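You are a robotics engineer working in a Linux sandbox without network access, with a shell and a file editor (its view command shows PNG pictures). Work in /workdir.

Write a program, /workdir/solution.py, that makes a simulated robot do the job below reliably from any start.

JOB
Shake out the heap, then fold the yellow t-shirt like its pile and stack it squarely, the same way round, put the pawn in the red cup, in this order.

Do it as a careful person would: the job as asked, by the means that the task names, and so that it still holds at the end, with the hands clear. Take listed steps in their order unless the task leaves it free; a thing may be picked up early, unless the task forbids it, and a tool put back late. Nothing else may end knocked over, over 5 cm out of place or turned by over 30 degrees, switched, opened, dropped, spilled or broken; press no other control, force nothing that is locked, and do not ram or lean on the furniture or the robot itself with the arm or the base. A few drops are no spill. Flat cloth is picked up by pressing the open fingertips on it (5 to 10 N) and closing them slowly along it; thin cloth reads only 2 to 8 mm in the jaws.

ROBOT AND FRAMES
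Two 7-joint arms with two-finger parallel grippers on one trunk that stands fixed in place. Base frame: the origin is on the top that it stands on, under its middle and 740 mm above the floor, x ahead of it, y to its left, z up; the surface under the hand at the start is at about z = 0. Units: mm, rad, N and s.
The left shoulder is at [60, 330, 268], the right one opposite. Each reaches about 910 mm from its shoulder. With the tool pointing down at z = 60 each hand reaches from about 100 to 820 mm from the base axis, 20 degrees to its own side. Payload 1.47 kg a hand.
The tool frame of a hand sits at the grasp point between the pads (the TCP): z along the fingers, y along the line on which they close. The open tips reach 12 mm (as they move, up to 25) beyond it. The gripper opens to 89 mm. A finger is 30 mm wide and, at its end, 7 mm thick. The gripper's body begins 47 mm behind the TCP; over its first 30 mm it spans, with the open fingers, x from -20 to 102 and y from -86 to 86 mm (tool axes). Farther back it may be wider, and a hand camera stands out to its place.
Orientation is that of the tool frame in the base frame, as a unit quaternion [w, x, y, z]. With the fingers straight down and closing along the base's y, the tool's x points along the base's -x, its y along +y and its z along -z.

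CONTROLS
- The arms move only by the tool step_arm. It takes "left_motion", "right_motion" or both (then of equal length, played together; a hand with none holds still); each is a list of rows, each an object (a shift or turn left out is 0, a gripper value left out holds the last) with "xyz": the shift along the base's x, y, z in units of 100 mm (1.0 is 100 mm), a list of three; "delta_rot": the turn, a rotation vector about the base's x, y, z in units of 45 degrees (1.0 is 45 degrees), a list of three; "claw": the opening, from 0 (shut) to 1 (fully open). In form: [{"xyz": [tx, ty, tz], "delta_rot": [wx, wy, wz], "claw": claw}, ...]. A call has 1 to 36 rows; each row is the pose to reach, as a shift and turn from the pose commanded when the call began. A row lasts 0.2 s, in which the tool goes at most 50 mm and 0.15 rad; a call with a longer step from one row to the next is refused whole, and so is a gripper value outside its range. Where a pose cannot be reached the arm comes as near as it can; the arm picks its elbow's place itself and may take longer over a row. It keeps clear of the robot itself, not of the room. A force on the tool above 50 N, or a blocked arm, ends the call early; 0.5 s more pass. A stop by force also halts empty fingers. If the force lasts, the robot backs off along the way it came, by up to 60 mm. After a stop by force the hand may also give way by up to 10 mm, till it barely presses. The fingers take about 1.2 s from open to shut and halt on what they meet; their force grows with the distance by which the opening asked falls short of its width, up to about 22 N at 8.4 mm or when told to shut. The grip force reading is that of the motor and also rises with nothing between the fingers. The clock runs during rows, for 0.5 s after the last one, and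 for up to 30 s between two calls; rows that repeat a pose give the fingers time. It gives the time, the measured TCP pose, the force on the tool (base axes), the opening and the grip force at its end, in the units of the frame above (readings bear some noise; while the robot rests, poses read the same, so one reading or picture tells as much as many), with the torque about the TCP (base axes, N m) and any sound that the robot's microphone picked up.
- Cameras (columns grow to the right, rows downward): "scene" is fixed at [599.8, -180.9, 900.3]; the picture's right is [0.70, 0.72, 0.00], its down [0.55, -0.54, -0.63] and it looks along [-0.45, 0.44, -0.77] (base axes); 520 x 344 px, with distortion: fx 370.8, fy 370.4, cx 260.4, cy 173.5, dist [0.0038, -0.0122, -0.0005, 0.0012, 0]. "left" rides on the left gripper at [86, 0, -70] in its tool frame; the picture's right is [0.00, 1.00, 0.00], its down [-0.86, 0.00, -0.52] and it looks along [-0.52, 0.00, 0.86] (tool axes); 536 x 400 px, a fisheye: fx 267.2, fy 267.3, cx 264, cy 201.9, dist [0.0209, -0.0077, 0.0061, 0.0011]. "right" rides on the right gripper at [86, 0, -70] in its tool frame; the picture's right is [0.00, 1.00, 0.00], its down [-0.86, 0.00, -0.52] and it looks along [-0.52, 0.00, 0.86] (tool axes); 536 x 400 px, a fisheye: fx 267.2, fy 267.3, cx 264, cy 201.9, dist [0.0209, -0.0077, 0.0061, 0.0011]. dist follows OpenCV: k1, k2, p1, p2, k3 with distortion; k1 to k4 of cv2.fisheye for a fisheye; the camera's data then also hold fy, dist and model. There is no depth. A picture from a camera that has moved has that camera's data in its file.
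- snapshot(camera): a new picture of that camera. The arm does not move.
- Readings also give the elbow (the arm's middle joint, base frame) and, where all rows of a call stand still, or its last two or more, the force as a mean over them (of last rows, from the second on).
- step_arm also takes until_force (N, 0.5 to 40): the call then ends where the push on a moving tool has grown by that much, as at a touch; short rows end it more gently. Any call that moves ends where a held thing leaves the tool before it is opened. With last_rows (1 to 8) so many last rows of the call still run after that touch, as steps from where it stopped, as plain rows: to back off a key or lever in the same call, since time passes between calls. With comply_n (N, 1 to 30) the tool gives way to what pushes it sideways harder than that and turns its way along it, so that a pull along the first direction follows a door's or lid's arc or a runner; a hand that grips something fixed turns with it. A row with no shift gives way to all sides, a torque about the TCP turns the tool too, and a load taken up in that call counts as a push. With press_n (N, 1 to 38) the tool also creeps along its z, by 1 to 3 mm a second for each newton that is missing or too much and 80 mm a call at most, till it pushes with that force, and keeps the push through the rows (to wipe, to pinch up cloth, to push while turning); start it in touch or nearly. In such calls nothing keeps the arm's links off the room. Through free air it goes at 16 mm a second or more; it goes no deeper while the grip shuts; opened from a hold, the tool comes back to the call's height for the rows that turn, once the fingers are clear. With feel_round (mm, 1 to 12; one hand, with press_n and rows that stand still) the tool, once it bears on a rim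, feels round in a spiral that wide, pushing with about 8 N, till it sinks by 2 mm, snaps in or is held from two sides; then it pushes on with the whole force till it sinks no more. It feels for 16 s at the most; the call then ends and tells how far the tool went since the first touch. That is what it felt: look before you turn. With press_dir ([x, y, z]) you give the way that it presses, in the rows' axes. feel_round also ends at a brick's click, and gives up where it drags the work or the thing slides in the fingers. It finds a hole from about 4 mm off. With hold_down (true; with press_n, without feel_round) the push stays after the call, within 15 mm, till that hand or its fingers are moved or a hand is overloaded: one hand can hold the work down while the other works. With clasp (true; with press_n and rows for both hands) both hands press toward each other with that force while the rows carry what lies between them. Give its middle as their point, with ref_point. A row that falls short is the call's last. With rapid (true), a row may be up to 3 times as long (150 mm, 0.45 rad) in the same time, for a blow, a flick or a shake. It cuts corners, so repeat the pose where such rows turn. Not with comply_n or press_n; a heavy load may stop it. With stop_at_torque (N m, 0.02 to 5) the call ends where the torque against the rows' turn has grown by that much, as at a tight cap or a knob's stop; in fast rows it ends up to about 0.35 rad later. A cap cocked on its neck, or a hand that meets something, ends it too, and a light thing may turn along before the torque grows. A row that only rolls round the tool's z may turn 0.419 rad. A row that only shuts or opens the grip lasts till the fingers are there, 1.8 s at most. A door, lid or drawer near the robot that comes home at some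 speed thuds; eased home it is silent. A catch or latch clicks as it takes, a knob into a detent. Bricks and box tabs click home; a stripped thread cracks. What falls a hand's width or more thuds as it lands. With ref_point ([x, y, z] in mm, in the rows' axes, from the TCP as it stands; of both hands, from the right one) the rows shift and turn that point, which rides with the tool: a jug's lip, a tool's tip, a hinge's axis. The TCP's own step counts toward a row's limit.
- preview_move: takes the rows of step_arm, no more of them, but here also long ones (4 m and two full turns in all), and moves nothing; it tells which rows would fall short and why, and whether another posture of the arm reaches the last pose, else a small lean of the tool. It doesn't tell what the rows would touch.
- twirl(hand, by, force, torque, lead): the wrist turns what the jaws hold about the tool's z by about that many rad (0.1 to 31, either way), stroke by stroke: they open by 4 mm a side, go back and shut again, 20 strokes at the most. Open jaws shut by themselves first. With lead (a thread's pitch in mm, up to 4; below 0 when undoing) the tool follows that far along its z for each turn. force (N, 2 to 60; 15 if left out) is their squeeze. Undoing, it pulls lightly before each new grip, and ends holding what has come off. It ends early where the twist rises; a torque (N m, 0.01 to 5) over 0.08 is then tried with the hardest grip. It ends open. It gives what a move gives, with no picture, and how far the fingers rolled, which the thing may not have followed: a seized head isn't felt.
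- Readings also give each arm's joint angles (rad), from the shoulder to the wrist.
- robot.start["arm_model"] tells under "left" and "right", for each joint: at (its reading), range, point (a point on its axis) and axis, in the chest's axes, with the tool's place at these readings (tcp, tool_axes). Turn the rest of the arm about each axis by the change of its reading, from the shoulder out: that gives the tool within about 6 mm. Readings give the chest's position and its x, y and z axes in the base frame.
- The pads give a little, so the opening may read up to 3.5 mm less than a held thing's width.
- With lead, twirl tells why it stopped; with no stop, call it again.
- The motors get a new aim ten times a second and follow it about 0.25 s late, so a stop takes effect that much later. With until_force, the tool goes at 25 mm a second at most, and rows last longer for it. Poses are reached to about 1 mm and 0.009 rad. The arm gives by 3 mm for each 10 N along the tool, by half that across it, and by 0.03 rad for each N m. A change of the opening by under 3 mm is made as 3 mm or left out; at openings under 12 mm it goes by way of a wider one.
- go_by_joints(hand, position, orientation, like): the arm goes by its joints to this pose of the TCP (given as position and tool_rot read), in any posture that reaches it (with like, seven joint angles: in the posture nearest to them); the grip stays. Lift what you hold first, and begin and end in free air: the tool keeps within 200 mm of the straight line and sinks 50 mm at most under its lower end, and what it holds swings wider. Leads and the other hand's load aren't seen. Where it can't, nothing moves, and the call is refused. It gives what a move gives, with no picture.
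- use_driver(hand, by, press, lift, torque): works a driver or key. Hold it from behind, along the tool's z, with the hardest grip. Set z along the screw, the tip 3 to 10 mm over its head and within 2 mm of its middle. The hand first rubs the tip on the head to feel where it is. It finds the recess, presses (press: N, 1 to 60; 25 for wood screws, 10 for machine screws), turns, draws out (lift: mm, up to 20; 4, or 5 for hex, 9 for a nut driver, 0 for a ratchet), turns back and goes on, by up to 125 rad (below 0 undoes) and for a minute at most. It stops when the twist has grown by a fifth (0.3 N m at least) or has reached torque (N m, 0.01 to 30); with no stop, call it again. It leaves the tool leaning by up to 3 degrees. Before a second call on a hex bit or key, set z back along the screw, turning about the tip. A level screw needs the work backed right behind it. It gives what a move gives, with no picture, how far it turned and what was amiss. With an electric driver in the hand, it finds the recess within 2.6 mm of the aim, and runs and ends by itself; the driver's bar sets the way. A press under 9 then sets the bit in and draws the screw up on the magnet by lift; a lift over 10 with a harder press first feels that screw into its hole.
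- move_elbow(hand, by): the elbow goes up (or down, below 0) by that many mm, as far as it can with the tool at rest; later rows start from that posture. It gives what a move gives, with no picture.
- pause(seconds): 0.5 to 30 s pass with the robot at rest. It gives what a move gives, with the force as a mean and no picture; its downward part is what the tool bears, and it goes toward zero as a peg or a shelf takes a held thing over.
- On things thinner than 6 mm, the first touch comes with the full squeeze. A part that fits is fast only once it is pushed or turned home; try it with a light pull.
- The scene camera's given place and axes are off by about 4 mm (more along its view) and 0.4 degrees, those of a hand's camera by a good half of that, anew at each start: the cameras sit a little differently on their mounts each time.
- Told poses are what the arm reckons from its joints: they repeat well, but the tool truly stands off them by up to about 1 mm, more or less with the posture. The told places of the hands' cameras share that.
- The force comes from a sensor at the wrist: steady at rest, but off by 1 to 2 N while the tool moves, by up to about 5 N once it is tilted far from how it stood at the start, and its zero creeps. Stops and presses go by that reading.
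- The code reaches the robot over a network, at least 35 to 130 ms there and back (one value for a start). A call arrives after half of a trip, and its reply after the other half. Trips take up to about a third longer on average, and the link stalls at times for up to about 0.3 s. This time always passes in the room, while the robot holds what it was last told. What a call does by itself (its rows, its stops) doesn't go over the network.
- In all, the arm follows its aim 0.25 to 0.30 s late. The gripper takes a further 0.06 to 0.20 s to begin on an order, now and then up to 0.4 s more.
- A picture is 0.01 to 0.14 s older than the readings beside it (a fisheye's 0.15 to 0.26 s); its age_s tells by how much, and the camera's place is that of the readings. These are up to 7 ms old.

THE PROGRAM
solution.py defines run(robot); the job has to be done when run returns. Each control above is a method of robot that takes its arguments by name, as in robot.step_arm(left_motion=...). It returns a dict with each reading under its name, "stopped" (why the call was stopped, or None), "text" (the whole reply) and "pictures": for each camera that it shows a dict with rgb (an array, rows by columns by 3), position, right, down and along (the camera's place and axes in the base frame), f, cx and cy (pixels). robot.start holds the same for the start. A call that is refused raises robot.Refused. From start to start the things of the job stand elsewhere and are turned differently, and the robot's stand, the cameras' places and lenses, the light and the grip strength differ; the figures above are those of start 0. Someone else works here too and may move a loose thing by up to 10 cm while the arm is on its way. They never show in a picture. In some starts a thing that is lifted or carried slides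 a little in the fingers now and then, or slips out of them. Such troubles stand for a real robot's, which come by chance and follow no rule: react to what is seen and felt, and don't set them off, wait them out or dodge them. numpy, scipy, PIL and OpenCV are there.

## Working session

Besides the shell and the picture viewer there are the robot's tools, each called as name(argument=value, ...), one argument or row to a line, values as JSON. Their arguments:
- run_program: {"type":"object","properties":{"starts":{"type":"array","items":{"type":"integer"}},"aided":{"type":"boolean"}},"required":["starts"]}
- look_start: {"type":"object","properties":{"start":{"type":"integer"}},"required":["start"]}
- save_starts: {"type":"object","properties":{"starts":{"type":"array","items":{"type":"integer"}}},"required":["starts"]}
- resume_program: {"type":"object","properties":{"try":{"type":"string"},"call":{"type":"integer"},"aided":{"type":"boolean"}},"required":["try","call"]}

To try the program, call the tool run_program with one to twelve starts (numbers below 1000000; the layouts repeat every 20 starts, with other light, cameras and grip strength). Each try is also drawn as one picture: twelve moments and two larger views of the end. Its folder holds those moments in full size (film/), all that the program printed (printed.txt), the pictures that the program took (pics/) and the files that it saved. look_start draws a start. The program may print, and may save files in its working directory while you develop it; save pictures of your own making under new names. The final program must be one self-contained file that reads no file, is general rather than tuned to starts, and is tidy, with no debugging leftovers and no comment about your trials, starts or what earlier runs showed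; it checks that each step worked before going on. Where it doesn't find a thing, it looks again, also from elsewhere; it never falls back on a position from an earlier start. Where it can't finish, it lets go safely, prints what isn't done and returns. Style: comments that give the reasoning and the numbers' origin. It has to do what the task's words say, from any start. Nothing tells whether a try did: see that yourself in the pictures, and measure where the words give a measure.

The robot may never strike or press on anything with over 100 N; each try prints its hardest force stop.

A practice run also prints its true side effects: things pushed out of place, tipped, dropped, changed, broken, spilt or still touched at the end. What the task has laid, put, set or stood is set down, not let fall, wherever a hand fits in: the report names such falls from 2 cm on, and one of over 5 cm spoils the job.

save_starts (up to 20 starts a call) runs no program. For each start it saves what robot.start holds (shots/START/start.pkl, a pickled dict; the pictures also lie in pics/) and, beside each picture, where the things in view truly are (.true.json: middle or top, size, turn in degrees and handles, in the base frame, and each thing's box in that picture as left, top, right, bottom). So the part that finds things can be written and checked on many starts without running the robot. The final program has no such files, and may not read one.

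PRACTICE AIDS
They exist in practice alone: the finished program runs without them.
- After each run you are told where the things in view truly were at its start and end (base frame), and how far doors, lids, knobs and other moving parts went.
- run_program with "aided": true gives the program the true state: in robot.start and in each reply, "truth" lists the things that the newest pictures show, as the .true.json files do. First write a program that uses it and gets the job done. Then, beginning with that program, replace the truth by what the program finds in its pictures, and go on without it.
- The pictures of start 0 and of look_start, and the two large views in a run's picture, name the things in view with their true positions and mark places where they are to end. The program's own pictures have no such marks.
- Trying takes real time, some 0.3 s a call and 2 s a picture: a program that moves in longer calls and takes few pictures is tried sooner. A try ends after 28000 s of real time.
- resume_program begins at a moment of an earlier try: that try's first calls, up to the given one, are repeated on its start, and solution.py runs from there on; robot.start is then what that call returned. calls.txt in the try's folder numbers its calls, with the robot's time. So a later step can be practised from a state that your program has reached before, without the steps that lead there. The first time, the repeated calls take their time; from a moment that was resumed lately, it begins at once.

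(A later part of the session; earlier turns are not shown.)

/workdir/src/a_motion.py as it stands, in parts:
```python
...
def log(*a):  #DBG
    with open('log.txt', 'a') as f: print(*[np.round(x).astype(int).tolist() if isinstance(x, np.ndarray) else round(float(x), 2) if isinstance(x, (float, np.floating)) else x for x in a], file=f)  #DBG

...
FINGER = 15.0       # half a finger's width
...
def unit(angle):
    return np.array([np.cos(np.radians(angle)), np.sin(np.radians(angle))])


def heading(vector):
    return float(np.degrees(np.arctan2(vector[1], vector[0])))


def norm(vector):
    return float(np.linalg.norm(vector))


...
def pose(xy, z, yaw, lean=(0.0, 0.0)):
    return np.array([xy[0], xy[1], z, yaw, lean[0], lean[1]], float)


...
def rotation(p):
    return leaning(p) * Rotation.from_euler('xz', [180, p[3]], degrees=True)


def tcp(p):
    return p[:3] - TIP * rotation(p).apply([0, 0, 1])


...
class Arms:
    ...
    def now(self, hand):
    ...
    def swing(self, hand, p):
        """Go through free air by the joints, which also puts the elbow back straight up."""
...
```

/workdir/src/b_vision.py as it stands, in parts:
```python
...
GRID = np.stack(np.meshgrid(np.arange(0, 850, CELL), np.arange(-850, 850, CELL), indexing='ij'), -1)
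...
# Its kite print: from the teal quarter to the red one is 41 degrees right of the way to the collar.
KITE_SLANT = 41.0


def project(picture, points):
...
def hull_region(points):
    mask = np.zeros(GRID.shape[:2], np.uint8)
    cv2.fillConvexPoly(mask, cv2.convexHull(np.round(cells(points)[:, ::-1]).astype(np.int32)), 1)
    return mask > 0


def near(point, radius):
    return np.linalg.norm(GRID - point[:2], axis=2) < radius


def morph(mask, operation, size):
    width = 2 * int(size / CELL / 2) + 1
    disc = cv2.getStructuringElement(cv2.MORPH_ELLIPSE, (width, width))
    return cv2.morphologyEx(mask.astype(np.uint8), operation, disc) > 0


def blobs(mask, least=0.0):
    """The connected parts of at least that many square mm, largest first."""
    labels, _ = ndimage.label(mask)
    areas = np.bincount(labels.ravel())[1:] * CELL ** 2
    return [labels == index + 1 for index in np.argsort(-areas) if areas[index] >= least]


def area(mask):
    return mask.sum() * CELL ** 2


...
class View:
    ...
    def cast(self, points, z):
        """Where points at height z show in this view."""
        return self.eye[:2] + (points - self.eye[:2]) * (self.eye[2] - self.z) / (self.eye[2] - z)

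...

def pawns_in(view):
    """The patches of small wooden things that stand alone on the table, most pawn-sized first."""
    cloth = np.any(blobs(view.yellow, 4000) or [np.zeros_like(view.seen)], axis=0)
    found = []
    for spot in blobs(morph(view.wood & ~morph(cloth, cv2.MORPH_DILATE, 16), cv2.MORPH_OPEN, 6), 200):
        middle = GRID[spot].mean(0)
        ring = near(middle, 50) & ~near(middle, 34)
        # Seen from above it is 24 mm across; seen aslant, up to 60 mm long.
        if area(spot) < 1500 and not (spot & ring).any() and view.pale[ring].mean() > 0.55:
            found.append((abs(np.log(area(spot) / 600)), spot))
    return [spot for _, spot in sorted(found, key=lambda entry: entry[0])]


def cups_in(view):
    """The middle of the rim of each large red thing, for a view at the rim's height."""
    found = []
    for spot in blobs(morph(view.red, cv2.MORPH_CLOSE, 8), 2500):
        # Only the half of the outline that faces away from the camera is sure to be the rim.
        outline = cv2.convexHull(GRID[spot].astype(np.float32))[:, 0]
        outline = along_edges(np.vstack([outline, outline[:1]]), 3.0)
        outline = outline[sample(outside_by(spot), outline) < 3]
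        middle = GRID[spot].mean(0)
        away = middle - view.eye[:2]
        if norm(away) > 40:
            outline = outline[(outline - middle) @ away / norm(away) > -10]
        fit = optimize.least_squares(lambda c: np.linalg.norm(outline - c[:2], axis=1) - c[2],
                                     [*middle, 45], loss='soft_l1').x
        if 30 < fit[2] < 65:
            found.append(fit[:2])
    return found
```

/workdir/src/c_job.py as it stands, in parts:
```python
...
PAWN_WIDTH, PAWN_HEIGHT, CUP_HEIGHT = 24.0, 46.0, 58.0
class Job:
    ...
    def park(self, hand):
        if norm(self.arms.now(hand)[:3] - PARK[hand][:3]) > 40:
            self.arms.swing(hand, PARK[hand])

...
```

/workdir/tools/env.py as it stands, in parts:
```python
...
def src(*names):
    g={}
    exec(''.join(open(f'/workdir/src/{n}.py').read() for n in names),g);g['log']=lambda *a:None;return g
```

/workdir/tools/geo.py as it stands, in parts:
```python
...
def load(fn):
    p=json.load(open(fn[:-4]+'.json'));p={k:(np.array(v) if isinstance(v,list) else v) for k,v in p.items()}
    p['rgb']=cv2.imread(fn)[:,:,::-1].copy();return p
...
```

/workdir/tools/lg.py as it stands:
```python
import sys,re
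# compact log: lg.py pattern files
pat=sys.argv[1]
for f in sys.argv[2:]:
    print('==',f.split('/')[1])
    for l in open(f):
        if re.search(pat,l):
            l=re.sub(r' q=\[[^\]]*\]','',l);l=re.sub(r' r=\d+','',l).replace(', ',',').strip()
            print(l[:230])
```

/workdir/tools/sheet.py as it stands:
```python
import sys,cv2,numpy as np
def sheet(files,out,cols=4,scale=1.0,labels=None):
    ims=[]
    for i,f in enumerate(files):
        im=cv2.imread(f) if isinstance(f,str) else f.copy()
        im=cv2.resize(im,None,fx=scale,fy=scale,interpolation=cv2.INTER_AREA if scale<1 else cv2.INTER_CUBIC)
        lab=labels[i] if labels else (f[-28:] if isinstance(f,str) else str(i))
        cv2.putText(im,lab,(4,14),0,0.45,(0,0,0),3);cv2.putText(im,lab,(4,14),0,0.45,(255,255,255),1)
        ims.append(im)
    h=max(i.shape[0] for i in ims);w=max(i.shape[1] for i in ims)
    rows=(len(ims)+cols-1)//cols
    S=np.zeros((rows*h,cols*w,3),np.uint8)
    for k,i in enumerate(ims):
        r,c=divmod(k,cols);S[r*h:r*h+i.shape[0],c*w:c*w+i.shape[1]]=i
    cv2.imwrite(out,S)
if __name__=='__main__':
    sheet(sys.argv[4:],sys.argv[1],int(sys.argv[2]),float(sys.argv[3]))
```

run_program(
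  starts=[0,1,3,4,5,9,10,13,14,16,17,19],
  aided=true,
)

```text
start 0: the program ran to its end; ended at 45 s after 25 calls; force stops 0; side effects: none; picture: runs/019_start0/film.png
truly, at the start (base frame, mm): yellow t-shirt middle [369.0, 13.0, 35.0], its own corners (two of the hem, then the upper outer ends) [[468.0, 31.0, 2.0], [381.0, 50.0, 2.0], [291.0, 76.0, 6.0], [407.0, -79.0, 1.0]], the middle of its top edge [273.0, -24.0, 8.0], 22% lying open; pawn middle [217.0, 608.0, 23.0], turned -74.0 degrees; red cup middle [342.0, 625.0, 29.0], turned -106.0 degrees; folded yellow t-shirt middle [399.0, 292.0, 30.0], turned -66.0 degrees; folded yellow t-shirt middle [396.0, 287.0, 10.0], turned -69.0 degrees
truly, at the end (base frame, mm): yellow t-shirt middle [369.0, 13.0, 35.0], its own corners (two of the hem, then the upper outer ends) [[468.0, 31.0, 2.0], [381.0, 50.0, 2.0], [291.0, 76.0, 6.0], [407.0, -79.0, 1.0]], the middle of its top edge [273.0, -24.0, 8.0], 22% lying open; pawn middle [217.0, 608.0, 23.0], turned -74.0 degrees; red cup middle [342.0, 625.0, 29.0], turned -106.0 degrees; white cord reel middle [217.0, -580.0, 21.0], turned -90.0 degrees; reel holder middle [310.0, -500.0, 22.0], turned 0.0 degrees; orange cord reel middle [279.0, -580.0, 21.0], turned -90.0 degrees; folded green shorts middle [296.0, -337.0, 23.0], turned -89.0 degrees; folded green shorts middle [283.0, -347.0, 7.0], turned -91.0 degrees; red cord reel middle [341.0, -580.0, 21.0], turned -90.0 degrees; black cord reel middle [402.0, -580.0, 21.0], turned -90.0 degrees; green shorts middle [574.0, -591.0, 22.0], its own corners (two of the hem, then the upper outer ends) [[551.0, -647.0, 2.0], [557.0, -539.0, 1.0], [580.0, -544.0, 15.0],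 [602.0, -552.0, 1.0]], the middle of its top edge [559.0, -505.0, 24.0], 28% lying open

start 1: the program ran to its end; ended at 45 s after 26 calls; force stops 0; side effects: none; picture: runs/019_start1/film.png
truly, at the start (base frame, mm): yellow t-shirt middle [319.0, -237.0, 35.0], its own corners (two of the hem, then the upper outer ends) [[418.0, -219.0, 2.0], [331.0, -200.0, 2.0], [241.0, -174.0, 6.0], [357.0, -329.0, 1.0]], the middle of its top edge [223.0, -274.0, 8.0], 22% lying open; pawn middle [277.0, 366.0, 23.0], turned -62.0 degrees; red cup middle [367.0, 284.0, 29.0], turned -105.0 degrees; folded yellow t-shirt middle [211.0, 98.0, 30.0], turned -102.0 degrees; folded yellow t-shirt middle [202.0, 92.0, 10.0], turned -104.0 degrees
truly, at the end (base frame, mm): yellow t-shirt middle [319.0, -237.0, 35.0], its own corners (two of the hem, then the upper outer ends) [[418.0, -219.0, 2.0], [331.0, -200.0, 2.0], [241.0, -174.0, 6.0], [357.0, -329.0, 1.0]], the middle of its top edge [223.0, -274.0, 8.0], 22% lying open; pawn middle [369.0, 287.0, 27.0], turned -62.0 degrees; red cup middle [367.0, 284.0, 29.0], turned -105.0 degrees; folded yellow t-shirt middle [211.0, 98.0, 30.0], turned -102.0 degrees; folded yellow t-shirt middle [202.0, 92.0, 10.0], turned -104.0 degrees

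start 3: the program ran to its end; ended at 40 s after 24 calls; force stops 0; side effects: none; picture: runs/019_start3/film.png
truly, at the start (base frame, mm): yellow t-shirt middle [369.0, -187.0, 35.0], its own corners (two of the hem, then the upper outer ends) [[468.0, -169.0, 2.0], [381.0, -150.0, 2.0], [291.0, -124.0, 6.0], [407.0, -279.0, 1.0]], the middle of its top edge [273.0, -224.0, 8.0], 22% lying open; pawn middle [210.0, 421.0, 23.0], turned -114.0 degrees; red cup middle [336.0, 450.0, 29.0], turned -84.0 degrees; folded yellow t-shirt middle [402.0, 108.0, 30.0], turned -81.0 degrees; folded yellow t-shirt middle [397.0, 104.0, 10.0], turned -84.0 degrees
truly, at the end (base frame, mm): yellow t-shirt middle [369.0, -187.0, 35.0], its own corners (two of the hem, then the upper outer ends) [[468.0, -169.0, 2.0], [381.0, -150.0, 2.0], [291.0, -124.0, 6.0], [407.0, -279.0, 1.0]], the middle of its top edge [273.0, -224.0, 8.0], 22% lying open; pawn middle [333.0, 451.0, 27.0], turned -160.0 degrees; red cup middle [336.0, 450.0, 29.0], turned -84.0 degrees; folded green shorts middle [296.0, -537.0, 23.0], turned -89.0 degrees; folded green shorts middle [283.0, -547.0, 7.0], turned -91.0 degrees; folded yellow t-shirt middle [402.0, 108.0, 30.0], turned -81.0 degrees; folded yellow t-shirt middle [397.0, 104.0, 10.0], turned -84.0 degrees

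start 4: the program ran to its end; ended at 42 s after 24 calls; force stops 0; side effects: none; picture: runs/019_start4/film.png
truly, at the start (base frame, mm): yellow t-shirt middle [371.0, -193.0, 35.0], its own corners (two of the hem, then the upper outer ends) [[272.0, -211.0, 2.0], [359.0, -230.0, 2.0], [449.0, -256.0, 6.0], [333.0, -101.0, 1.0]], the middle of its top edge [467.0, -156.0, 8.0], 23% lying open; pawn middle [201.0, 392.0, 23.0], turned -56.0 degrees; red cup middle [322.0, 367.0, 29.0], turned -107.0 degrees; folded yellow t-shirt middle [428.0, 140.0, 30.0], turned -105.0 degrees; folded yellow t-shirt middle [418.0, 134.0, 10.0], turned -108.0 degrees
truly, at the end (base frame, mm): yellow t-shirt middle [371.0, -193.0, 35.0], its own corners (two of the hem, then the upper outer ends) [[272.0, -211.0, 2.0], [359.0, -230.0, 2.0], [449.0, -256.0, 6.0], [333.0, -101.0, 1.0]], the middle of its top edge [467.0, -156.0, 8.0], 23% lying open; pawn middle [324.0, 371.0, 27.0], turned -116.0 degrees; red cup middle [322.0, 367.0, 29.0], turned -107.0 degrees; folded yellow t-shirt middle [428.0, 140.0, 30.0], turned -105.0 degrees; folded yellow t-shirt middle [418.0, 134.0, 10.0], turned -108.0 degrees

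start 5: the program ran to its end; ended at 29 s after 19 calls; force stops 0; side effects: none; picture: runs/019_start5/film.png
truly, at the start (base frame, mm): yellow t-shirt middle [319.0, -237.0, 35.0], its own corners (two of the hem, then the upper outer ends) [[418.0, -219.0, 2.0], [331.0, -200.0, 2.0], [241.0, -174.0, 6.0], [357.0, -329.0, 1.0]], the middle of its top edge [223.0, -274.0, 8.0], 22% lying open; pawn middle [157.0, 268.0, 23.0], turned -67.0 degrees; red cup middle [321.0, 273.0, 29.0], turned -110.0 degrees; folded yellow t-shirt middle [274.0, 69.0, 30.0], turned -75.0 degrees; folded yellow t-shirt middle [270.0, 64.0, 10.0], turned -78.0 degrees
truly, at the end (base frame, mm): yellow t-shirt middle [319.0, -237.0, 35.0], its own corners (two of the hem, then the upper outer ends) [[418.0, -219.0, 2.0], [331.0, -200.0, 2.0], [241.0, -174.0, 6.0], [357.0, -329.0, 1.0]], the middle of its top edge [223.0, -274.0, 8.0], 22% lying open; pawn middle [157.0, 268.0, 23.0], turned -67.0 degrees; red cup middle [321.0, 273.0, 29.0], turned -110.0 degrees; folded yellow t-shirt middle [274.0, 69.0, 30.0], turned -75.0 degrees; folded yellow t-shirt middle [270.0, 64.0, 10.0], turned -78.0 degrees

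start 9: the program ran to its end; ended at 42 s after 25 calls; force stops 0; side effects: none; picture: runs/019_start9/film.png
truly, at the start (base frame, mm): yellow t-shirt middle [371.0, -193.0, 35.0], its own corners (two of the hem, then the upper outer ends) [[272.0, -211.0, 2.0], [359.0, -230.0, 2.0], [449.0, -256.0, 6.0], [333.0, -101.0, 1.0]], the middle of its top edge [467.0, -156.0, 8.0], 23% lying open; pawn middle [186.0, 430.0, 23.0], turned -53.0 degrees; red cup middle [319.0, 421.0, 29.0], turned -99.0 degrees; folded yellow t-shirt middle [308.0, 105.0, 30.0], turned -103.0 degrees; folded yellow t-shirt middle [298.0, 99.0, 10.0], turned -106.0 degrees
truly, at the end (base frame, mm): yellow t-shirt middle [371.0, -193.0, 35.0], its own corners (two of the hem, then the upper outer ends) [[272.0, -211.0, 2.0], [359.0, -230.0, 2.0], [449.0, -256.0, 6.0], [333.0, -101.0, 1.0]], the middle of its top edge [467.0, -156.0, 8.0], 23% lying open; pawn middle [320.0, 427.0, 27.0], turned -99.0 degrees; red cup middle [319.0, 421.0, 29.0], turned -99.0 degrees; folded yellow t-shirt middle [308.0, 105.0, 30.0], turned -103.0 degrees; folded yellow t-shirt middle [298.0, 99.0, 10.0], turned -106.0 degrees

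start 10: the program ran to its end; ended at 42 s after 26 calls; force stops 0; side effects: none; picture: runs/019_start10/film.png
truly, at the start (base frame, mm): yellow t-shirt middle [319.0, -237.0, 35.0], its own corners (two of the hem, then the upper outer ends) [[418.0, -219.0, 2.0], [331.0, -200.0, 2.0], [241.0, -174.0, 6.0], [357.0, -329.0, 1.0]], the middle of its top edge [223.0, -274.0, 8.0], 22% lying open; pawn middle [170.0, 366.0, 23.0], turned -97.0 degrees; red cup middle [354.0, 343.0, 29.0], turned -96.0 degrees; folded yellow t-shirt middle [350.0, 10.0, 30.0], turned -99.0 degrees; folded yellow t-shirt middle [342.0, 4.0, 10.0], turned -101.0 degrees
truly, at the end (base frame, mm): yellow t-shirt middle [319.0, -237.0, 35.0], its own corners (two of the hem, then the upper outer ends) [[418.0, -219.0, 2.0], [331.0, -200.0, 2.0], [241.0, -174.0, 6.0], [357.0, -329.0, 1.0]], the middle of its top edge [223.0, -274.0, 8.0], 22% lying open; pawn middle [355.0, 350.0, 27.0], turned 176.0 degrees; red cup middle [354.0, 344.0, 29.0], turned -96.0 degrees; folded yellow t-shirt middle [350.0, 10.0, 30.0], turned -99.0 degrees; folded yellow t-shirt middle [342.0, 4.0, 10.0], turned -101.0 degrees

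start 13: the program ran to its end; ended at 43 s after 26 calls; force stops 0; side effects: none; picture: runs/019_start13/film.png
truly, at the start (base frame, mm): yellow t-shirt middle [319.0, -237.0, 35.0], its own corners (two of the hem, then the upper outer ends) [[418.0, -219.0, 2.0], [331.0, -200.0, 2.0], [241.0, -174.0, 6.0], [357.0, -329.0, 1.0]], the middle of its top edge [223.0, -274.0, 8.0], 22% lying open; pawn middle [186.0, 369.0, 23.0], turned -70.0 degrees; red cup middle [410.0, 235.0, 29.0], turned -85.0 degrees; folded yellow t-shirt middle [319.0, -10.0, 30.0], turned -64.0 degrees; folded yellow t-shirt middle [316.0, -17.0, 10.0], turned -67.0 degrees
truly, at the end (base frame, mm): yellow t-shirt middle [319.0, -237.0, 35.0], its own corners (two of the hem, then the upper outer ends) [[418.0, -219.0, 2.0], [331.0, -200.0, 2.0], [241.0, -174.0, 6.0], [357.0, -329.0, 1.0]], the middle of its top edge [223.0, -274.0, 8.0], 22% lying open; pawn middle [411.0, 238.0, 27.0], turned -161.0 degrees; red cup middle [410.0, 235.0, 29.0], turned -85.0 degrees; folded yellow t-shirt middle [319.0, -10.0, 30.0], turned -64.0 degrees; folded yellow t-shirt middle [316.0, -17.0, 10.0], turned -67.0 degrees

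start 14: the program ran to its end; ended at 30 s after 18 calls; force stops 0; side effects: none; picture: runs/019_start14/film.png
truly, at the start (base frame, mm): yellow t-shirt middle [321.0, -243.0, 35.0], its own corners (two of the hem, then the upper outer ends) [[222.0, -261.0, 2.0], [309.0, -280.0, 2.0], [399.0, -306.0, 6.0], [283.0, -151.0, 1.0]], the middle of its top edge [417.0, -206.0, 8.0], 23% lying open; pawn middle [154.0, 262.0, 23.0], turned -61.0 degrees; red cup middle [336.0, 358.0, 29.0], turned -69.0 degrees; folded yellow t-shirt middle [321.0, 35.0, 30.0], turned -70.0 degrees; folded yellow t-shirt middle [317.0, 31.0, 10.0], turned -73.0 degrees
truly, at the end (base frame, mm): yellow t-shirt middle [321.0, -243.0, 35.0], its own corners (two of the hem, then the upper outer ends) [[222.0, -261.0, 2.0], [309.0, -280.0, 2.0], [399.0, -306.0, 6.0], [283.0, -151.0, 1.0]], the middle of its top edge [417.0, -206.0, 8.0], 23% lying open; pawn middle [154.0, 262.0, 23.0], turned -61.0 degrees; red cup middle [336.0, 358.0, 29.0], turned -69.0 degrees; folded yellow t-shirt middle [321.0, 35.0, 30.0], turned -70.0 degrees; folded yellow t-shirt middle [317.0, 31.0, 10.0], turned -73.0 degrees

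start 16: the program ran to its end; ended at 44 s after 25 calls; force stops 0; side effects: none; picture: runs/019_start16/film.png
truly, at the start (base frame, mm): yellow t-shirt middle [371.0, 7.0, 35.0], its own corners (two of the hem, then the upper outer ends) [[272.0, -11.0, 2.0], [359.0, -30.0, 2.0], [449.0, -56.0, 6.0], [333.0, 99.0, 1.0]], the middle of its top edge [467.0, 44.0, 8.0], 23% lying open; pawn middle [173.0, 604.0, 23.0], turned -95.0 degrees; red cup middle [342.0, 578.0, 29.0], turned -69.0 degrees; folded yellow t-shirt middle [396.0, 312.0, 30.0], turned -97.0 degrees
truly, at the end (base frame, mm): yellow t-shirt middle [371.0, 7.0, 35.0], its own corners (two of the hem, then the upper outer ends) [[272.0, -11.0, 2.0], [359.0, -30.0, 2.0], [449.0, -56.0, 6.0], [333.0, 99.0, 1.0]], the middle of its top edge [467.0, 44.0, 8.0], 23% lying open; pawn middle [173.0, 604.0, 23.0], turned -95.0 degrees; red cup middle [342.0, 578.0, 29.0], turned -69.0 degrees; white cord reel middle [217.0, -580.0, 21.0], turned -90.0 degrees; reel holder middle [310.0, -500.0, 22.0], turned 0.0 degrees; orange cord reel middle [279.0, -580.0, 21.0], turned -90.0 degrees; folded green shorts middle [296.0, -337.0, 23.0], turned -89.0 degrees; folded green shorts middle [283.0, -347.0, 7.0], turned -91.0 degrees; red cord reel middle [341.0, -580.0, 21.0], turned -90.0 degrees; black cord reel middle [402.0, -580.0, 21.0], turned -90.0 degrees; green shorts middle [574.0, -591.0, 22.0], its own corners (two of the hem, then the upper outer ends) [[551.0, -647.0, 2.0], [557.0, -539.0, 1.0], [580.0, -544.0, 15.0], [602.0, -552.0, 1.0]], the middle of its top edge [559.0, -505.0, 24.0], 28% lying open

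start 17: the program ran to its end; ended at 38 s after 24 calls; force stops 0; side effects: none; picture: runs/019_start17/film.png
truly, at the start (base frame, mm): yellow t-shirt middle [319.0, -237.0, 35.0], its own corners (two of the hem, then the upper outer ends) [[418.0, -219.0, 2.0], [331.0, -200.0, 2.0], [241.0, -174.0, 6.0], [357.0, -329.0, 1.0]], the middle of its top edge [223.0, -274.0, 8.0], 22% lying open; pawn middle [184.0, 282.0, 23.0], turned -122.0 degrees; red cup middle [357.0, 314.0, 29.0], turned -74.0 degrees; folded yellow t-shirt middle [376.0, 67.0, 30.0], turned -63.0 degrees; folded yellow t-shirt middle [373.0, 60.0, 10.0], turned -66.0 degrees
truly, at the end (base frame, mm): yellow t-shirt middle [319.0, -237.0, 35.0], its own corners (two of the hem, then the upper outer ends) [[418.0, -219.0, 2.0], [331.0, -200.0, 2.0], [241.0, -174.0, 6.0], [357.0, -329.0, 1.0]], the middle of its top edge [223.0, -274.0, 8.0], 22% lying open; pawn middle [360.0, 313.0, 27.0], turned -166.0 degrees; red cup middle [357.0, 314.0, 29.0], turned -74.0 degrees; folded yellow t-shirt middle [376.0, 67.0, 30.0], turned -63.0 degrees; folded yellow t-shirt middle [373.0, 60.0, 10.0], turned -66.0 degrees

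start 19: the program ran to its end; ended at 42 s after 26 calls; force stops 0; side effects: none; picture: runs/019_start19/film.png
truly, at the start (base frame, mm): yellow t-shirt middle [321.0, -243.0, 35.0], its own corners (two of the hem, then the upper outer ends) [[222.0, -261.0, 2.0], [309.0, -280.0, 2.0], [399.0, -306.0, 6.0], [283.0, -151.0, 1.0]], the middle of its top edge [417.0, -206.0, 8.0], 23% lying open; pawn middle [171.0, 217.0, 23.0], turned -120.0 degrees; red cup middle [288.0, 240.0, 29.0], turned -97.0 degrees; folded yellow t-shirt middle [330.0, -2.0, 30.0], turned -109.0 degrees; folded yellow t-shirt middle [318.0, -8.0, 10.0], turned -112.0 degrees
truly, at the end (base frame, mm): yellow t-shirt middle [321.0, -243.0, 35.0], its own corners (two of the hem, then the upper outer ends) [[222.0, -261.0, 2.0], [309.0, -280.0, 2.0], [399.0, -306.0, 6.0], [283.0, -151.0, 1.0]], the middle of its top edge [417.0, -206.0, 8.0], 23% lying open; pawn middle [290.0, 243.0, 27.0], turned -120.0 degrees; red cup middle [288.0, 240.0, 29.0], turned -97.0 degrees; folded yellow t-shirt middle [330.0, -2.0, 30.0], turned -109.0 degrees; folded yellow t-shirt middle [318.0, -8.0, 10.0], turned -112.0 degrees
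```

```bash
cd /workdir; python3 tools/lg.py '^(pile|wall|things|plan|peer|down|SETB|REFU|STRAIN)|STOP|NOTE' runs/019_start{0,5,14,16,1,3,9,19}/log.txt
```

```text
== 019_start0
pile [406,290] 24.35 [164,188] 41.62 kite [406,290] 25.75 ([399,292,30],24.0)
wall 730.0 lane -50.0 5.0
things [216,-598] [346,626]
plan 138.05 left [216,-598,20,-75,8,-29] [346,626,20,75,8,29]
REFUSED it found no way there; nothing moved
[20] t=40.5 peer_at L[210,-482,99,-71,9,-28] F[0,0,0] o=88.7   NOTE left hand out of reach,approached as far as the arm can: row 23 (row 23: the arm would meet the other arm; short by 46.0 mm and 0.07 rad)
peer [216,-598] [220,-590] [288,-590] [('pawn',[217.0,608.0]),('red cup',[342.0,625.0])]
[22] t=42.3 do_pawn L[210,-483,99,-71,9,-28] F[0,0,0] o=50.0   NOTE left hand out of reach,approached as far as the arm can: row 1 (row 1: the arm would meet the other arm; short by 26.0 mm and 0.017 rad)
[23] t=43.9 do_pawn L[210,-483,98,-71,9,-28] F[0,0,0] o=0.0   NOTE left hand out of reach,approached as far as the arm can: row 1 (row 1: the arm would meet the other arm; short by 44.0 mm and 0.017 rad)
[24] t=44.9 do_pawn L[210,-483,98,-71,9,-28] F[0,0,0] o=0.0   NOTE left hand out of reach,approached as far as the arm can: row 1 (row 1: the arm would meet the other arm; short by 10.0 mm and 0.0 rad)
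SETBACK the pawn is not in the jaws
== 019_start5
pile [273,69] 14.74 [163,187] 37.49 kite [274,68] 15.45 ([274,69,30],15.0)
wall 676.0 lane -205.0 2.75
things [158,267] [325,272]
plan 15.55 right [158,267,13,15,0,0] [325,272,13,60,0,0]
REFUSED it found no way there; nothing moved
[14] t=24.8 peer_at R[147,198,130,14,0,0] F[0,0,0] o=88.7   NOTE right hand out of reach,approached as far as the arm can: row 16 (row 16: the arm would meet the other arm; short by 23.0 mm and 0.0 rad)
peer [158,267] [154,270] [('pawn',[157.0,268.0]),('red cup',[321.0,273.0])]
[16] t=26.4 do_pawn R[147,198,130,14,0,0] F[0,0,0] o=50.0   NOTE right hand out of reach,approached as far as the arm can: row 1 (row 1: the arm would meet the other arm; short by 23.0 mm and 0.0 rad)
[17] t=27.8 do_pawn R[147,198,128,14,0,0] F[0,0,0] o=0.0   NOTE right hand out of reach,approached as far as the arm can: row 1 (row 1: the arm would meet the other arm; short by 33.0 mm and 0.0 rad)
[18] t=28.6 do_pawn R[147,198,129,14,0,0] F[0,0,0] o=0.0   NOTE right hand out of reach,approached as far as the arm can: row 1 (row 1: the arm would meet the other arm; short by 10.0 mm and 0.0 rad)
SETBACK the pawn is not in the jaws
== 019_start14
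pile [322,36] 20.73 [169,192] 30.49 kite [323,35] 21.38 ([321,35,30],20.0)
wall 678.0 lane -260.0 5.5
things [156,263] [338,360]
plan 24.33 right [156,263,16,90,0,12] [338,360,16,75,3,12]
peer [156,263] [151,262] [('pawn',[154.0,262.0]),('red cup',[336.0,358.0])]
[16] t=27.2 do_pawn R[152,238,82,90,0,12] F[0,0,0] o=50.2   NOTE right hand out of reach,approached as far as the arm can: row 2 (row 2: the arm would meet the other arm; short by 13.0 mm and 0.0 rad)
[17] t=28.6 do_pawn R[151,240,77,90,0,12] F[0,0,0] o=0.0   NOTE right hand out of reach,approached as far as the arm can: row 1 (row 1: the arm would meet the other arm; short by 31.0 mm and 0.0 rad)
[18] t=29.5 do_pawn R[151,240,77,90,0,12] F[0,0,0] o=0.0   NOTE right hand out of reach,approached as far as the arm can: row 1 (row 1: the arm would meet the other arm; short by 9.0 mm and 0.0 rad)
SETBACK the pawn is not in the jaws
== 019_start16
pile [398,309] -6.66 [167,190] 30.3 kite [399,308] -6.05 ([396,312,30],-7.0)
wall 728.0 lane -50.0 5.0
things [217,-599] [342,577]
plan 138.87 left [217,-599,20,-75,8,-29] [342,577,20,0,30,0]
REFUSED it found no way there; nothing moved
[20] t=40.2 peer_at L[211,-484,97,-72,9,-28] F[1,0,1] o=88.8   NOTE left hand out of reach,approached as far as the arm can: row 23 (row 23: the arm would meet the other arm; short by 43.0 mm and 0.052 rad)
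peer [217,-599] [215,-588] [282,-588] [('pawn',[173.0,604.0]),('red cup',[342.0,578.0])]
[22] t=41.9 do_pawn L[211,-486,97,-72,9,-28] F[1,0,0] o=50.1   NOTE left hand out of reach,approached as far as the arm can: row 1 (row 1: the arm would meet the other arm; short by 25.0 mm and 0.017 rad)
[23] t=43.3 do_pawn L[211,-486,97,-72,9,-28] F[2,0,0] o=0.0   NOTE left hand out of reach,approached as far as the arm can: row 1 (row 1: the arm would meet the other arm; short by 43.0 mm and 0.017 rad)
[24] t=44.2 do_pawn L[211,-486,97,-72,9,-28] F[2,0,0] o=0.0   NOTE left hand out of reach,approached as far as the arm can: row 1 (row 1: the arm would meet the other arm; short by 10.0 mm and 0.0 rad)
SETBACK the pawn is not in the jaws
== 019_start1
pile [214,95] -10.22 [165,188] 39.93 kite [215,94] -8.94 ([211,98,30],-12.0)
wall 684.0 lane -185.0 1.75
things [280,364] [370,283]
plan 6.47 right [280,364,15,60,3,5] [370,283,15,60,3,5]
peer [280,364] [277,367] [382,333] [('pawn',[277.0,366.0]),('red cup',[367.0,284.0])]
peer [370,283] [368,287] [('pawn',[345.0,238.0]),('red cup',[367.0,284.0])]
[22] t=39.5 do_pawn R[369,289,18,60,3,5] F[0,0,0] o=24.1  STOP stopped in row 15 (right hand): the force on the tool changed by as much as was asked; the commanded pose now
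down 3.08
== 019_start3
pile [405,105] 9.29 [166,188] 36.86 kite [405,105] 10.63 ([402,108,30],9.0)
wall 730.0 lane -180.0 1.5
things [211,422] [337,451]
plan 25.86 left [211,422,18,30,-16,-9] [337,451,18,-15,-17,5]
peer [211,422] [210,421] [('pawn',[210.0,421.0]),('red cup',[336.0,450.0])]
peer [337,451] [338,450] [('pawn',[327.0,453.0]),('red cup',[336.0,450.0])]
[20] t=35.3 do_pawn L[333,451,21,-15,-17,5] F[0,0,0] o=24.0  STOP stopped in row 14 (left hand): the force on the tool changed by as much as was asked; the commanded pose now l
down 3.23
== 019_start9
pile [309,106] -12.44 [168,190] 29.52 kite [308,104] -11.28 ([308,105,30],-13.0)
wall 728.0 lane -180.0 1.5
things [189,428] [321,419]
plan 25.31 right [189,428,19,120,-12,21] [321,419,19,75,6,23]
peer [189,428] [186,430] [279,416] [('pawn',[186.0,430.0]),('red cup',[319.0,421.0])]
[15] t=25.2 do_pawn R[188,428,25,120,-12,21] F[0,0,0] o=49.9   NOTE right hand out of reach,approached as far as the arm can: row 7 (row 7: the arm would meet the robot's body; short by 6.0 mm and 0.0 rad)
peer [321,419] [317,420] [('pawn',[302.0,349.0]),('red cup',[319.0,421.0])]
[21] t=36.7 do_pawn R[320,428,23,75,6,23] F[0,0,0] o=23.6  STOP stopped in row 14 (right hand): the force on the tool changed by as much as was asked; the commanded pose now
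down 3.47
== 019_start19
pile [328,-3] -19.59 [165,190] 30.73 kite [328,-4] -17.79 ([330,-2,30],-19.0)
wall 676.0 lane -295.0 7.25
things [171,216] [287,239]
plan 0.31 right [171,216,13,75,0,0] [287,239,13,75,0,0]
peer [171,216] [167,214] [244,244] [('pawn',[171.0,217.0]),('red cup',[288.0,240.0])]
peer [287,239] [288,239] [('pawn',[279.0,204.0]),('red cup',[288.0,240.0])]
[22] t=37.0 do_pawn R[289,239,17,75,0,0] F[0,0,1] o=24.0  STOP stopped in row 15 (right hand): the force on the tool changed by as much as was asked; the commanded pose now
down 3.7
```

```bash
cd /workdir && grep -rl preview runs/*/calls.txt 2>/dev/null | head -5; grep -rh -i "preview" runs/*/printed.txt runs/*/log.txt 2>/dev/null | head -5 | cut -c1-600; python3 tools/lg.py '^(pile|things|plan|peer|down|SETB|REFU|STRAIN)|NOTE' runs/019_start{4,10,13,17}/log.txt; cat tools/env.py | head -40; ls runs/019_start0
```

```text
== 019_start4
pile [423,139] -14.15 [166,190] 39.53 kite [424,138] -13.24 ([428,140,30],-15.0)
things [201,392] [322,367]
plan 14.94 right [201,392,16,135,-8,8] [322,367,16,75,3,12]
peer [201,392] [202,393] [('pawn',[201.0,392.0]),('red cup',[322.0,367.0])]
peer [322,367] [322,366] [('pawn',[309.0,313.0]),('red cup',[322.0,367.0])]
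down 4.33
== 019_start10
pile [351,9] -6.63 [167,190] 37.96 kite [352,9] -6.77 ([350,10,30],-9.0)
things [171,367] [354,344]
plan 22.99 right [171,367,15,150,-5,3] [354,344,15,60,3,5]
peer [171,367] [170,366] [('pawn',[170.0,366.0]),('red cup',[354.0,343.0])]
[16] t=26.3 do_pawn R[180,361,78,150,-5,3] F[0,0,0] o=50.0   NOTE right hand out of reach,approached as far as the arm can: row 2 (row 2: the arm would meet the robot's body; short by 6.0 mm and 0.0 rad)
[17] t=28.1 do_pawn R[172,363,38,150,-5,3] F[0,0,1] o=21.6   NOTE right hand out of reach,approached as far as the arm can: row 2 (row 2: the arm would meet the robot's body; short by 24.0 mm and 0.0 rad)
[18] t=29.8 do_pawn R[180,360,116,150,-5,3] F[0,0,0] o=21.6   NOTE right hand out of reach,approached as far as the arm can: row 5 (row 5: the arm would meet the other arm; short by 29.0 mm and 0.0 rad)
peer [354,344] [353,345] [('pawn',[331.0,304.0]),('red cup',[354.0,343.0])]
down 26.58
== 019_start13
pile [323,-13] 25.7 [163,186] 42.43 kite [324,-13] 25.25 ([319,-10,30],26.0)
things [186,371] [412,237]
plan 8.37 right [186,371,15,150,-5,3] [412,237,15,60,3,5]
peer [186,371] [185,369] [('pawn',[186.0,369.0]),('red cup',[410.0,235.0])]
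peer [412,237] [410,237] [('pawn',[387.0,193.0]),('red cup',[410.0,235.0])]
down 4.29
== 019_start17
pile [382,65] 28.05 [169,191] 31.67 kite [383,64] 28.62 ([376,67,30],27.0)
things [180,284] [354,316]
plan 8.28 right [180,284,15,105,-2,6] [354,316,15,60,3,5]
peer [180,284] [184,286] [('pawn',[184.0,282.0]),('red cup',[357.0,314.0])]
peer [354,316] [361,316] [('pawn',[328.0,270.0]),('red cup',[357.0,314.0])]
down 3.87
import sys,glob,json,pickle,os
sys.path.insert(0,'/workdir/tools')
from geo import load
from sheet import sheet
def src(*names):
    g={}
    exec(''.join(open(f'/workdir/src/{n}.py').read() for n in names),g);g['log']=lambda *a:None;return g
calls.txt
film
film.png
log.txt
pics
printed.txt
solution.py
v003_survey.json
v003_survey.png
v006_pile.json
v006_pile.png
v009_pile.json
v009_pile.png
v011_find_pile.json
v011_find_pile.png
v013_things.json
v013_things.png
v015_things.json
v015_things.png
v018_things.json
v018_things.png
v021_peer_at.json
v021_peer_at.png
```

```bash
cd /workdir && cat > src/x2.py <<'EOF'
def preview(arms, hand, poses):
    start = arms.now(hand)
    rows = [{'xyz': ((tcp(p) - tcp(start)) / 100).tolist(), 'delta_rot': ((rotation(p) * rotation(start).inv()).as_rotvec(degrees=True) / 45).tolist()} for p in poses]
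    return arms.robot.preview_move(**{hand + '_motion': rows})
def run(robot):
    job = Job(robot); arms = job.arms
    job.park('left')
    arms.swing('right', pose((300, 150), 200, 40))
    r = preview(arms, 'right', [pose((200, 200), 200, 40), pose((157, 268), 100, 40), pose((157, 268), 13, 40)])
    log({k: v for k, v in r.items() if k != 'pictures'})
    r = preview(arms, 'right', [pose((250, 200), 200, 40)])
    log({k: v for k, v in r.items() if k != 'pictures'})
    for xy in ((157, 268), (170, 366), (186, 430), (120, 250), (130, 330)):
        for yaw in (0, 45, 90, 135, 180):
            out = []
            for lean in (-24, -12, 0, 12, 24):
                p = pose(xy, 13 + FINGER * np.sin(np.radians(abs(lean))), yaw, lean * unit(yaw))
                back = np.r_[rotation(p).apply([0, 0, -1]), 0, 0, 0]
                t = time.time()
                r = preview(arms, 'right', [p + 130 * back, p + 60 * back, p])
                out.append(('A' if 'other arm' in r['text'] else 'B' if 'body' in r['text'] else 's' if 'short' in r['text'] else '.'))
            log(xy, yaw, ''.join(out), time.time() - t, r['text'][:100])
EOF
python3 tools/mk.py src/a_motion.py src/b_vision.py src/v3.py src/c_job.py src/x2.py
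```

```text
(no output)
```

run_program(
  starts=[5],
)

```text
start 5: the program ran to its end; ended at 20 s after 129 calls; force stops 0; side effects: none; picture: runs/020_start5/film.png
truly, at the start (base frame, mm): yellow t-shirt middle [319.0, -237.0, 35.0], its own corners (two of the hem, then the upper outer ends) [[418.0, -219.0, 2.0], [331.0, -200.0, 2.0], [241.0, -174.0, 6.0], [357.0, -329.0, 1.0]], the middle of its top edge [223.0, -274.0, 8.0], 22% lying open; pawn middle [157.0, 268.0, 23.0], turned -67.0 degrees; red cup middle [321.0, 273.0, 29.0], turned -110.0 degrees; folded yellow t-shirt middle [274.0, 69.0, 30.0], turned -75.0 degrees; folded yellow t-shirt middle [270.0, 64.0, 10.0], turned -78.0 degrees
truly, at the end (base frame, mm): yellow t-shirt middle [319.0, -237.0, 35.0], its own corners (two of the hem, then the upper outer ends) [[418.0, -219.0, 2.0], [331.0, -200.0, 2.0], [241.0, -174.0, 6.0], [357.0, -329.0, 1.0]], the middle of its top edge [223.0, -274.0, 8.0], 22% lying open; pawn middle [157.0, 268.0, 23.0], turned -67.0 degrees; red cup middle [321.0, 273.0, 29.0], turned -110.0 degrees; folded yellow t-shirt middle [274.0, 69.0, 30.0], turned -75.0 degrees; folded yellow t-shirt middle [270.0, 64.0, 10.0], turned -78.0 degrees
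```

```bash
cd /workdir && cat runs/020_start5/log.txt | cut -c1-900
```

```text
[1] t=4.0 r=4 swing L[520, 335, 470, 0, 30, 0] F[0, 0, 0] o=88.7 q=[-0.0, -0.4, 0.0, 1.9, 0.0, 1.1, -0.0]  
[2] t=8.0 r=9 swing R[300, 150, 200, 40, 0, 0] F[1, 0, 0] o=88.7 q=[1.1, 0.2, 0.0, 1.8, -0.0, 1.1, 0.4]  
{'stopped': None, 'text': 'right hand would fall short: row 2, 3 (row 2: the arm would meet the other arm; short by 47.0 mm and 0.0 rad; no clear posture reaches the last pose from here)', 'right hand would fall short': 'row 2, 3 (row 2: the arm would meet the other arm; short by 47.0 mm and 0.0 rad; no clear posture reaches the last pose from here)'}
{'stopped': None, 'text': 'every row is in reach', 'every row is in reach': ''}
(157, 268) 0 ..AAA 1.26 right hand would fall short: row 1, 2, 3 (row 1: the arm would meet the other arm; short by 105.0 mm
(157, 268) 45 sBAAA 0.87 right hand would fall short: row 1, 2, 3 (row 1: the arm would meet the other arm; short by 82.0 mm 
(157, 268) 90 sAAAB 1.29 right hand would fall short: row 3 (row 3: the arm would meet the robot's body; short by 17.0 mm and
(157, 268) 135 AAAAB 1.5 right hand would fall short: row 3 (row 3: the arm would meet the robot's body; short by 18.0 mm and
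(157, 268) 180 AAAA. 0.36 every row is in reach
(170, 366) 0 ssAAA 1.09 right hand would fall short: row 1, 2, 3 (row 1: the arm would meet the other arm; short by 137.0 mm
(170, 366) 45 ssAAA 0.93 right hand would fall short: row 1, 2, 3 (row 1: the arm would meet the other arm; short by 103.0 mm
(170, 366) 90 ssAAA 1.32 right hand would fall short: row 1, 2, 3 (row 1: the arm would meet the other arm; short by 54.0 mm 
(170, 366) 135 AAABB 2.19 right hand would fall short: row 3 (row 3: the arm would meet the robot's body; short by 54.0 mm and
(170, 366) 180 AAAAs 2.06 right hand would fall short: row 1, 2, 3 (row 1: the arm is stretched; short by 29.0 mm and 0.279 ra
(186, 430) 0 sssAA 1.11 right hand would fall short: row 1, 2, 3 (row 1: the arm would meet the other arm; short by 151.0 mm
(186, 430) 45 sssAA 1.37 right hand would fall short: row 1, 2, 3 (row 1: the arm would meet the other arm; short by 114.0 mm
(186, 430) 90 sssAA 1.49 right hand would fall short: row 1, 2, 3 (row 1: the arm would meet the other arm; short by 41.0 mm 
(186, 430) 135 ssss. 0.32 every row is in reach
(186, 430) 180 Assss 1.83 right hand would fall short: row 1, 2, 3 (row 1: the arm is stretched; short by 84.0 mm and 0.698 ra
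(120, 250) 0 BAAAA 1.23 right hand would fall short: row 1, 2, 3 (row 1: the arm would meet the other arm; short by 128.0 mm
(120, 250) 45 sAAAA 0.87 right hand would fall short: row 1, 2, 3 (row 1: the arm would meet the other arm; short by 114.0 mm
(120, 250) 90 AAAAA 1.38 right hand would fall short: row 2, 3 (row 2: the arm would meet the other arm; short by 71.0 mm and
(120, 250) 135 AAAAA 2.02 right hand would fall short: row 2, 3 (row 2: the arm would meet the other arm; short by 67.0 mm and
(120, 250) 180 AAAAA 2.49 right hand would fall short: row 2, 3 (row 2: the arm would meet the other arm; short by 70.0 mm and
(130, 330) 0 BAAAA 1.98 right hand would fall short: row 1, 2, 3 (row 1: the arm would meet the other arm; short by 152.0 mm
(130, 330) 45 sBAAA 1.37 right hand would fall short: row 1, 2, 3 (row 1: the arm would meet the other arm; short by 132.0 mm
(130, 330) 90 AAAAA 1.33 right hand would fall short: row 1, 2, 3 (row 1: the arm would meet the other arm; short by 82.0 mm 
(130, 330) 135 AAAAA 1.93 right hand would fall short: row 1, 2, 3 (row 1: the arm would meet the other arm; short by 3.0 mm a
(130, 330) 180 AAAAA 2.41 right hand would fall short: row 2, 3 (row 2: the arm would meet the other arm; short by 71.0 mm and
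```

```bash
cd /workdir && python3 tools/sheet.py /tmp/s.png 3 1.0 runs/019_start0/v013_things.png runs/019_start0/v015_things.png runs/019_start0/v018_things.png runs/019_start0/v021_peer_at.png $(ls runs/019_start1/v*peer_at.png | head -1) runs/019_start1/v*incup.png && grep -h "snap\|swing" runs/019_start0/log.txt | cut -c1-120 | tail -9
```

```text
[12] t=24.4 r=48 swing L[274, 321, 337, -20, 13, -5] F[0, 0, 0] o=88.7 q=[-0.4, -1.1, 0.1, 2.5, 0.3, 1.6, -0.6]  
[13] snap left things {'own_corners': [[468, 31, 2], [381, 50, 2], [291, 76, 6], [407, -79, 1]], 'neck': [273, -24, 8], 
[14] t=27.3 r=55 swing L[390, 330, 337, 0, 14, 0] F[0, 0, 0] o=88.7 q=[0.3, -0.7, -0.2, 2.3, -0.2, 1.3, 0.2] ey=388 
[15] snap left things {'own_corners': [[468, 31, 2], [381, 50, 2], [291, 76, 6], [407, -79, 1]], 'neck': [273, -24, 8], 
[16] t=29.0 r=60 swing L[520, 335, 471, 0, 30, 0] F[0, 0, 0] o=88.7 q=[0.0, -0.4, -0.0, 1.9, 0.0, 1.2, -0.0]  
[17] t=31.7 r=64 swing R[240, 50, 338, 0, 14, 0] F[0, 0, 0] o=88.7 q=[1.1, -0.3, 0.1, 2.0, -0.2, 1.4, 1.3]  
[18] snap right things {'own_corners': [[468, 31, 2], [381, 50, 2], [291, 76, 6], [407, -79, 1]], 'neck': [273, -24, 8],
[19] t=35.0 r=73 swing R[430, -400, 300, 0, 0, 0] F[0, 0, 0] o=88.7 q=[-0.2, -0.3, -0.0, 2.1, 0.0, 1.4, -0.2]  
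[21] snap left peer_at {'own_corners': [[468, 31, 2], [381, 50, 2], [291, 76, 6], [407, -79, 1]], 'neck': [273, -24, 8],
```

View /tmp/s.png

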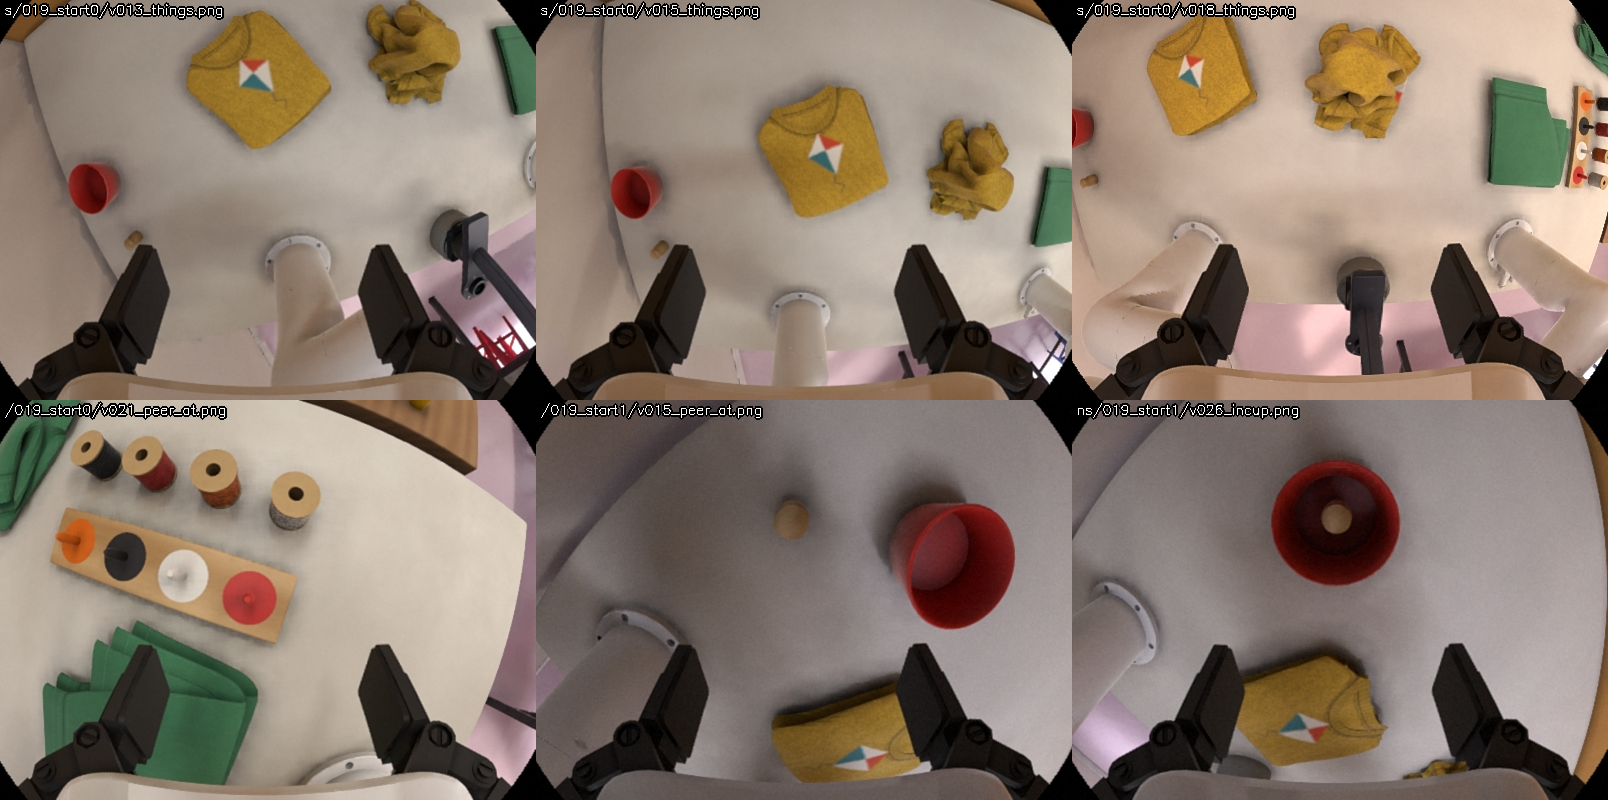

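```bash
cd /workdir && python3 - <<'EOF'
import re
p='src/b_vision.py'; s=open(p).read()
a=s.index('def pawns_in'); b=s.index('def cups_in')
s=s[:a]+'''def pawns_in(view):
    """Small wooden things that stand alone on the table, most pawn-sized first.

    Each is its middle and the way in which it points if it has fallen over, else None.
    """
    large = blobs(view.yellow, 4000) + blobs(view.red, 1500)    # their blurred edges look like wood
    free = view.seen & ~morph(np.any(large + [~view.seen], axis=0), cv2.MORPH_DILATE, 12)
    found = []
    for spot in blobs(morph(view.wood & free, cv2.MORPH_OPEN, 6), 200):
        middle = GRID[spot].mean(0)
        ring = near(middle, 50) & ~near(middle, 34) & free
        solid = view.wood[near(middle, 5)].all()    # a reel's wooden end has a hole
        sharp = norm(middle - view.eye[:2]) < 0.9 * view.eye[2]
        # Seen from above it is 24 mm across; seen aslant, up to 60 mm long.
        if solid and sharp and area(spot) < 1500 and ring.any() and not spot[ring].any() and view.pale[ring].mean() > 0.7:
            foot = GRID[near(middle, PAWN_WIDTH / 2)]
            upright = hull_region(np.vstack([view.cast(foot, 0), view.cast(foot, PAWN_HEIGHT)]))
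            long_way = heading(np.linalg.eigh(np.cov(GRID[spot].T))[1][:, 1])
            found.append((abs(np.log(area(spot) / 600)), middle, long_way if area(spot & ~upright) > 220 else None))
    return [entry[1:] for entry in sorted(found, key=lambda entry: entry[0])]


def holds_pawn(view, cup):
    """Whether wood shows within the cup's rim; the cup's light reddens it."""
    r, g, b = np.moveaxis(view.rgb, 2, 0)
    return area(morph(near(cup, 36) & view.seen & (g > 0.55 * r) & (b < 0.8 * r) & (r > 0.15), cv2.MORPH_OPEN, 6)) > 150


'''+s[b:]
s=s.replace("KITE_SLANT = 41.0\n","KITE_SLANT = 41.0\nPAWN_WIDTH, PAWN_HEIGHT, CUP_HEIGHT = 24.0, 46.0, 58.0\n")
open(p,'w').write(s)
EOF
cat > tools/t_pawn.py <<'EOF'
import sys;sys.path.insert(0,'/workdir/tools')
from env import *
import numpy as np
g=src('a_motion','b_vision')
for f in sys.argv[1:]:
    p=load(f); J=json.load(open(f[:-4]+'.json'))
    tr={t['name']:np.round(t['centre']).astype(int).tolist() for t in J['all'] or [] if t['name'] in('pawn','red cup')}
    P=g['pawns_in'](g['View'](p,23)); v=g['View'](p,58); C=g['cups_in'](v)
    v2=g['View'](p,46)
    print(f[5:],[(x.round().tolist(),l) for x,l in P],[(c.round().tolist(),g['holds_pawn'](v2,c)) for c in C],tr)
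EOF
python3 tools/t_pawn.py runs/019_start{0,16,1,9,19,10,17,3}/v*{things,peer_at,incup}.png 2>&1 | grep -v "No such" | cut -c1-200
```

```text
019_start0/v013_things.png [] [([346.0, 626.0], np.False_)] {'pawn': [217, 608, 23], 'red cup': [342, 625, 29]}
019_start0/v015_things.png [] [([345.0, 628.0], np.False_)] {'pawn': [217, 608, 23], 'red cup': [342, 625, 29]}
019_start0/v018_things.png [] [([339.0, 566.0], np.True_)] {'pawn': [217, 608, 23], 'red cup': [342, 625, 29]}
019_start0/v021_peer_at.png [] [] {'pawn': [217, 608, 23], 'red cup': [342, 625, 29]}
Traceback (most recent call last):
  File "/workdir/tools/t_pawn.py", line 6, in <module>
    p=load(f); J=json.load(open(f[:-4]+'.json'))
  File "/workdir/tools/geo.py", line 3, in load
    p=json.load(open(fn[:-4]+'.json'));p={k:(np.array(v) if isinstance(v,list) else v) for k,v in p.items()}
                ~~~~^^^^^^^^^^^^^^^^^
```

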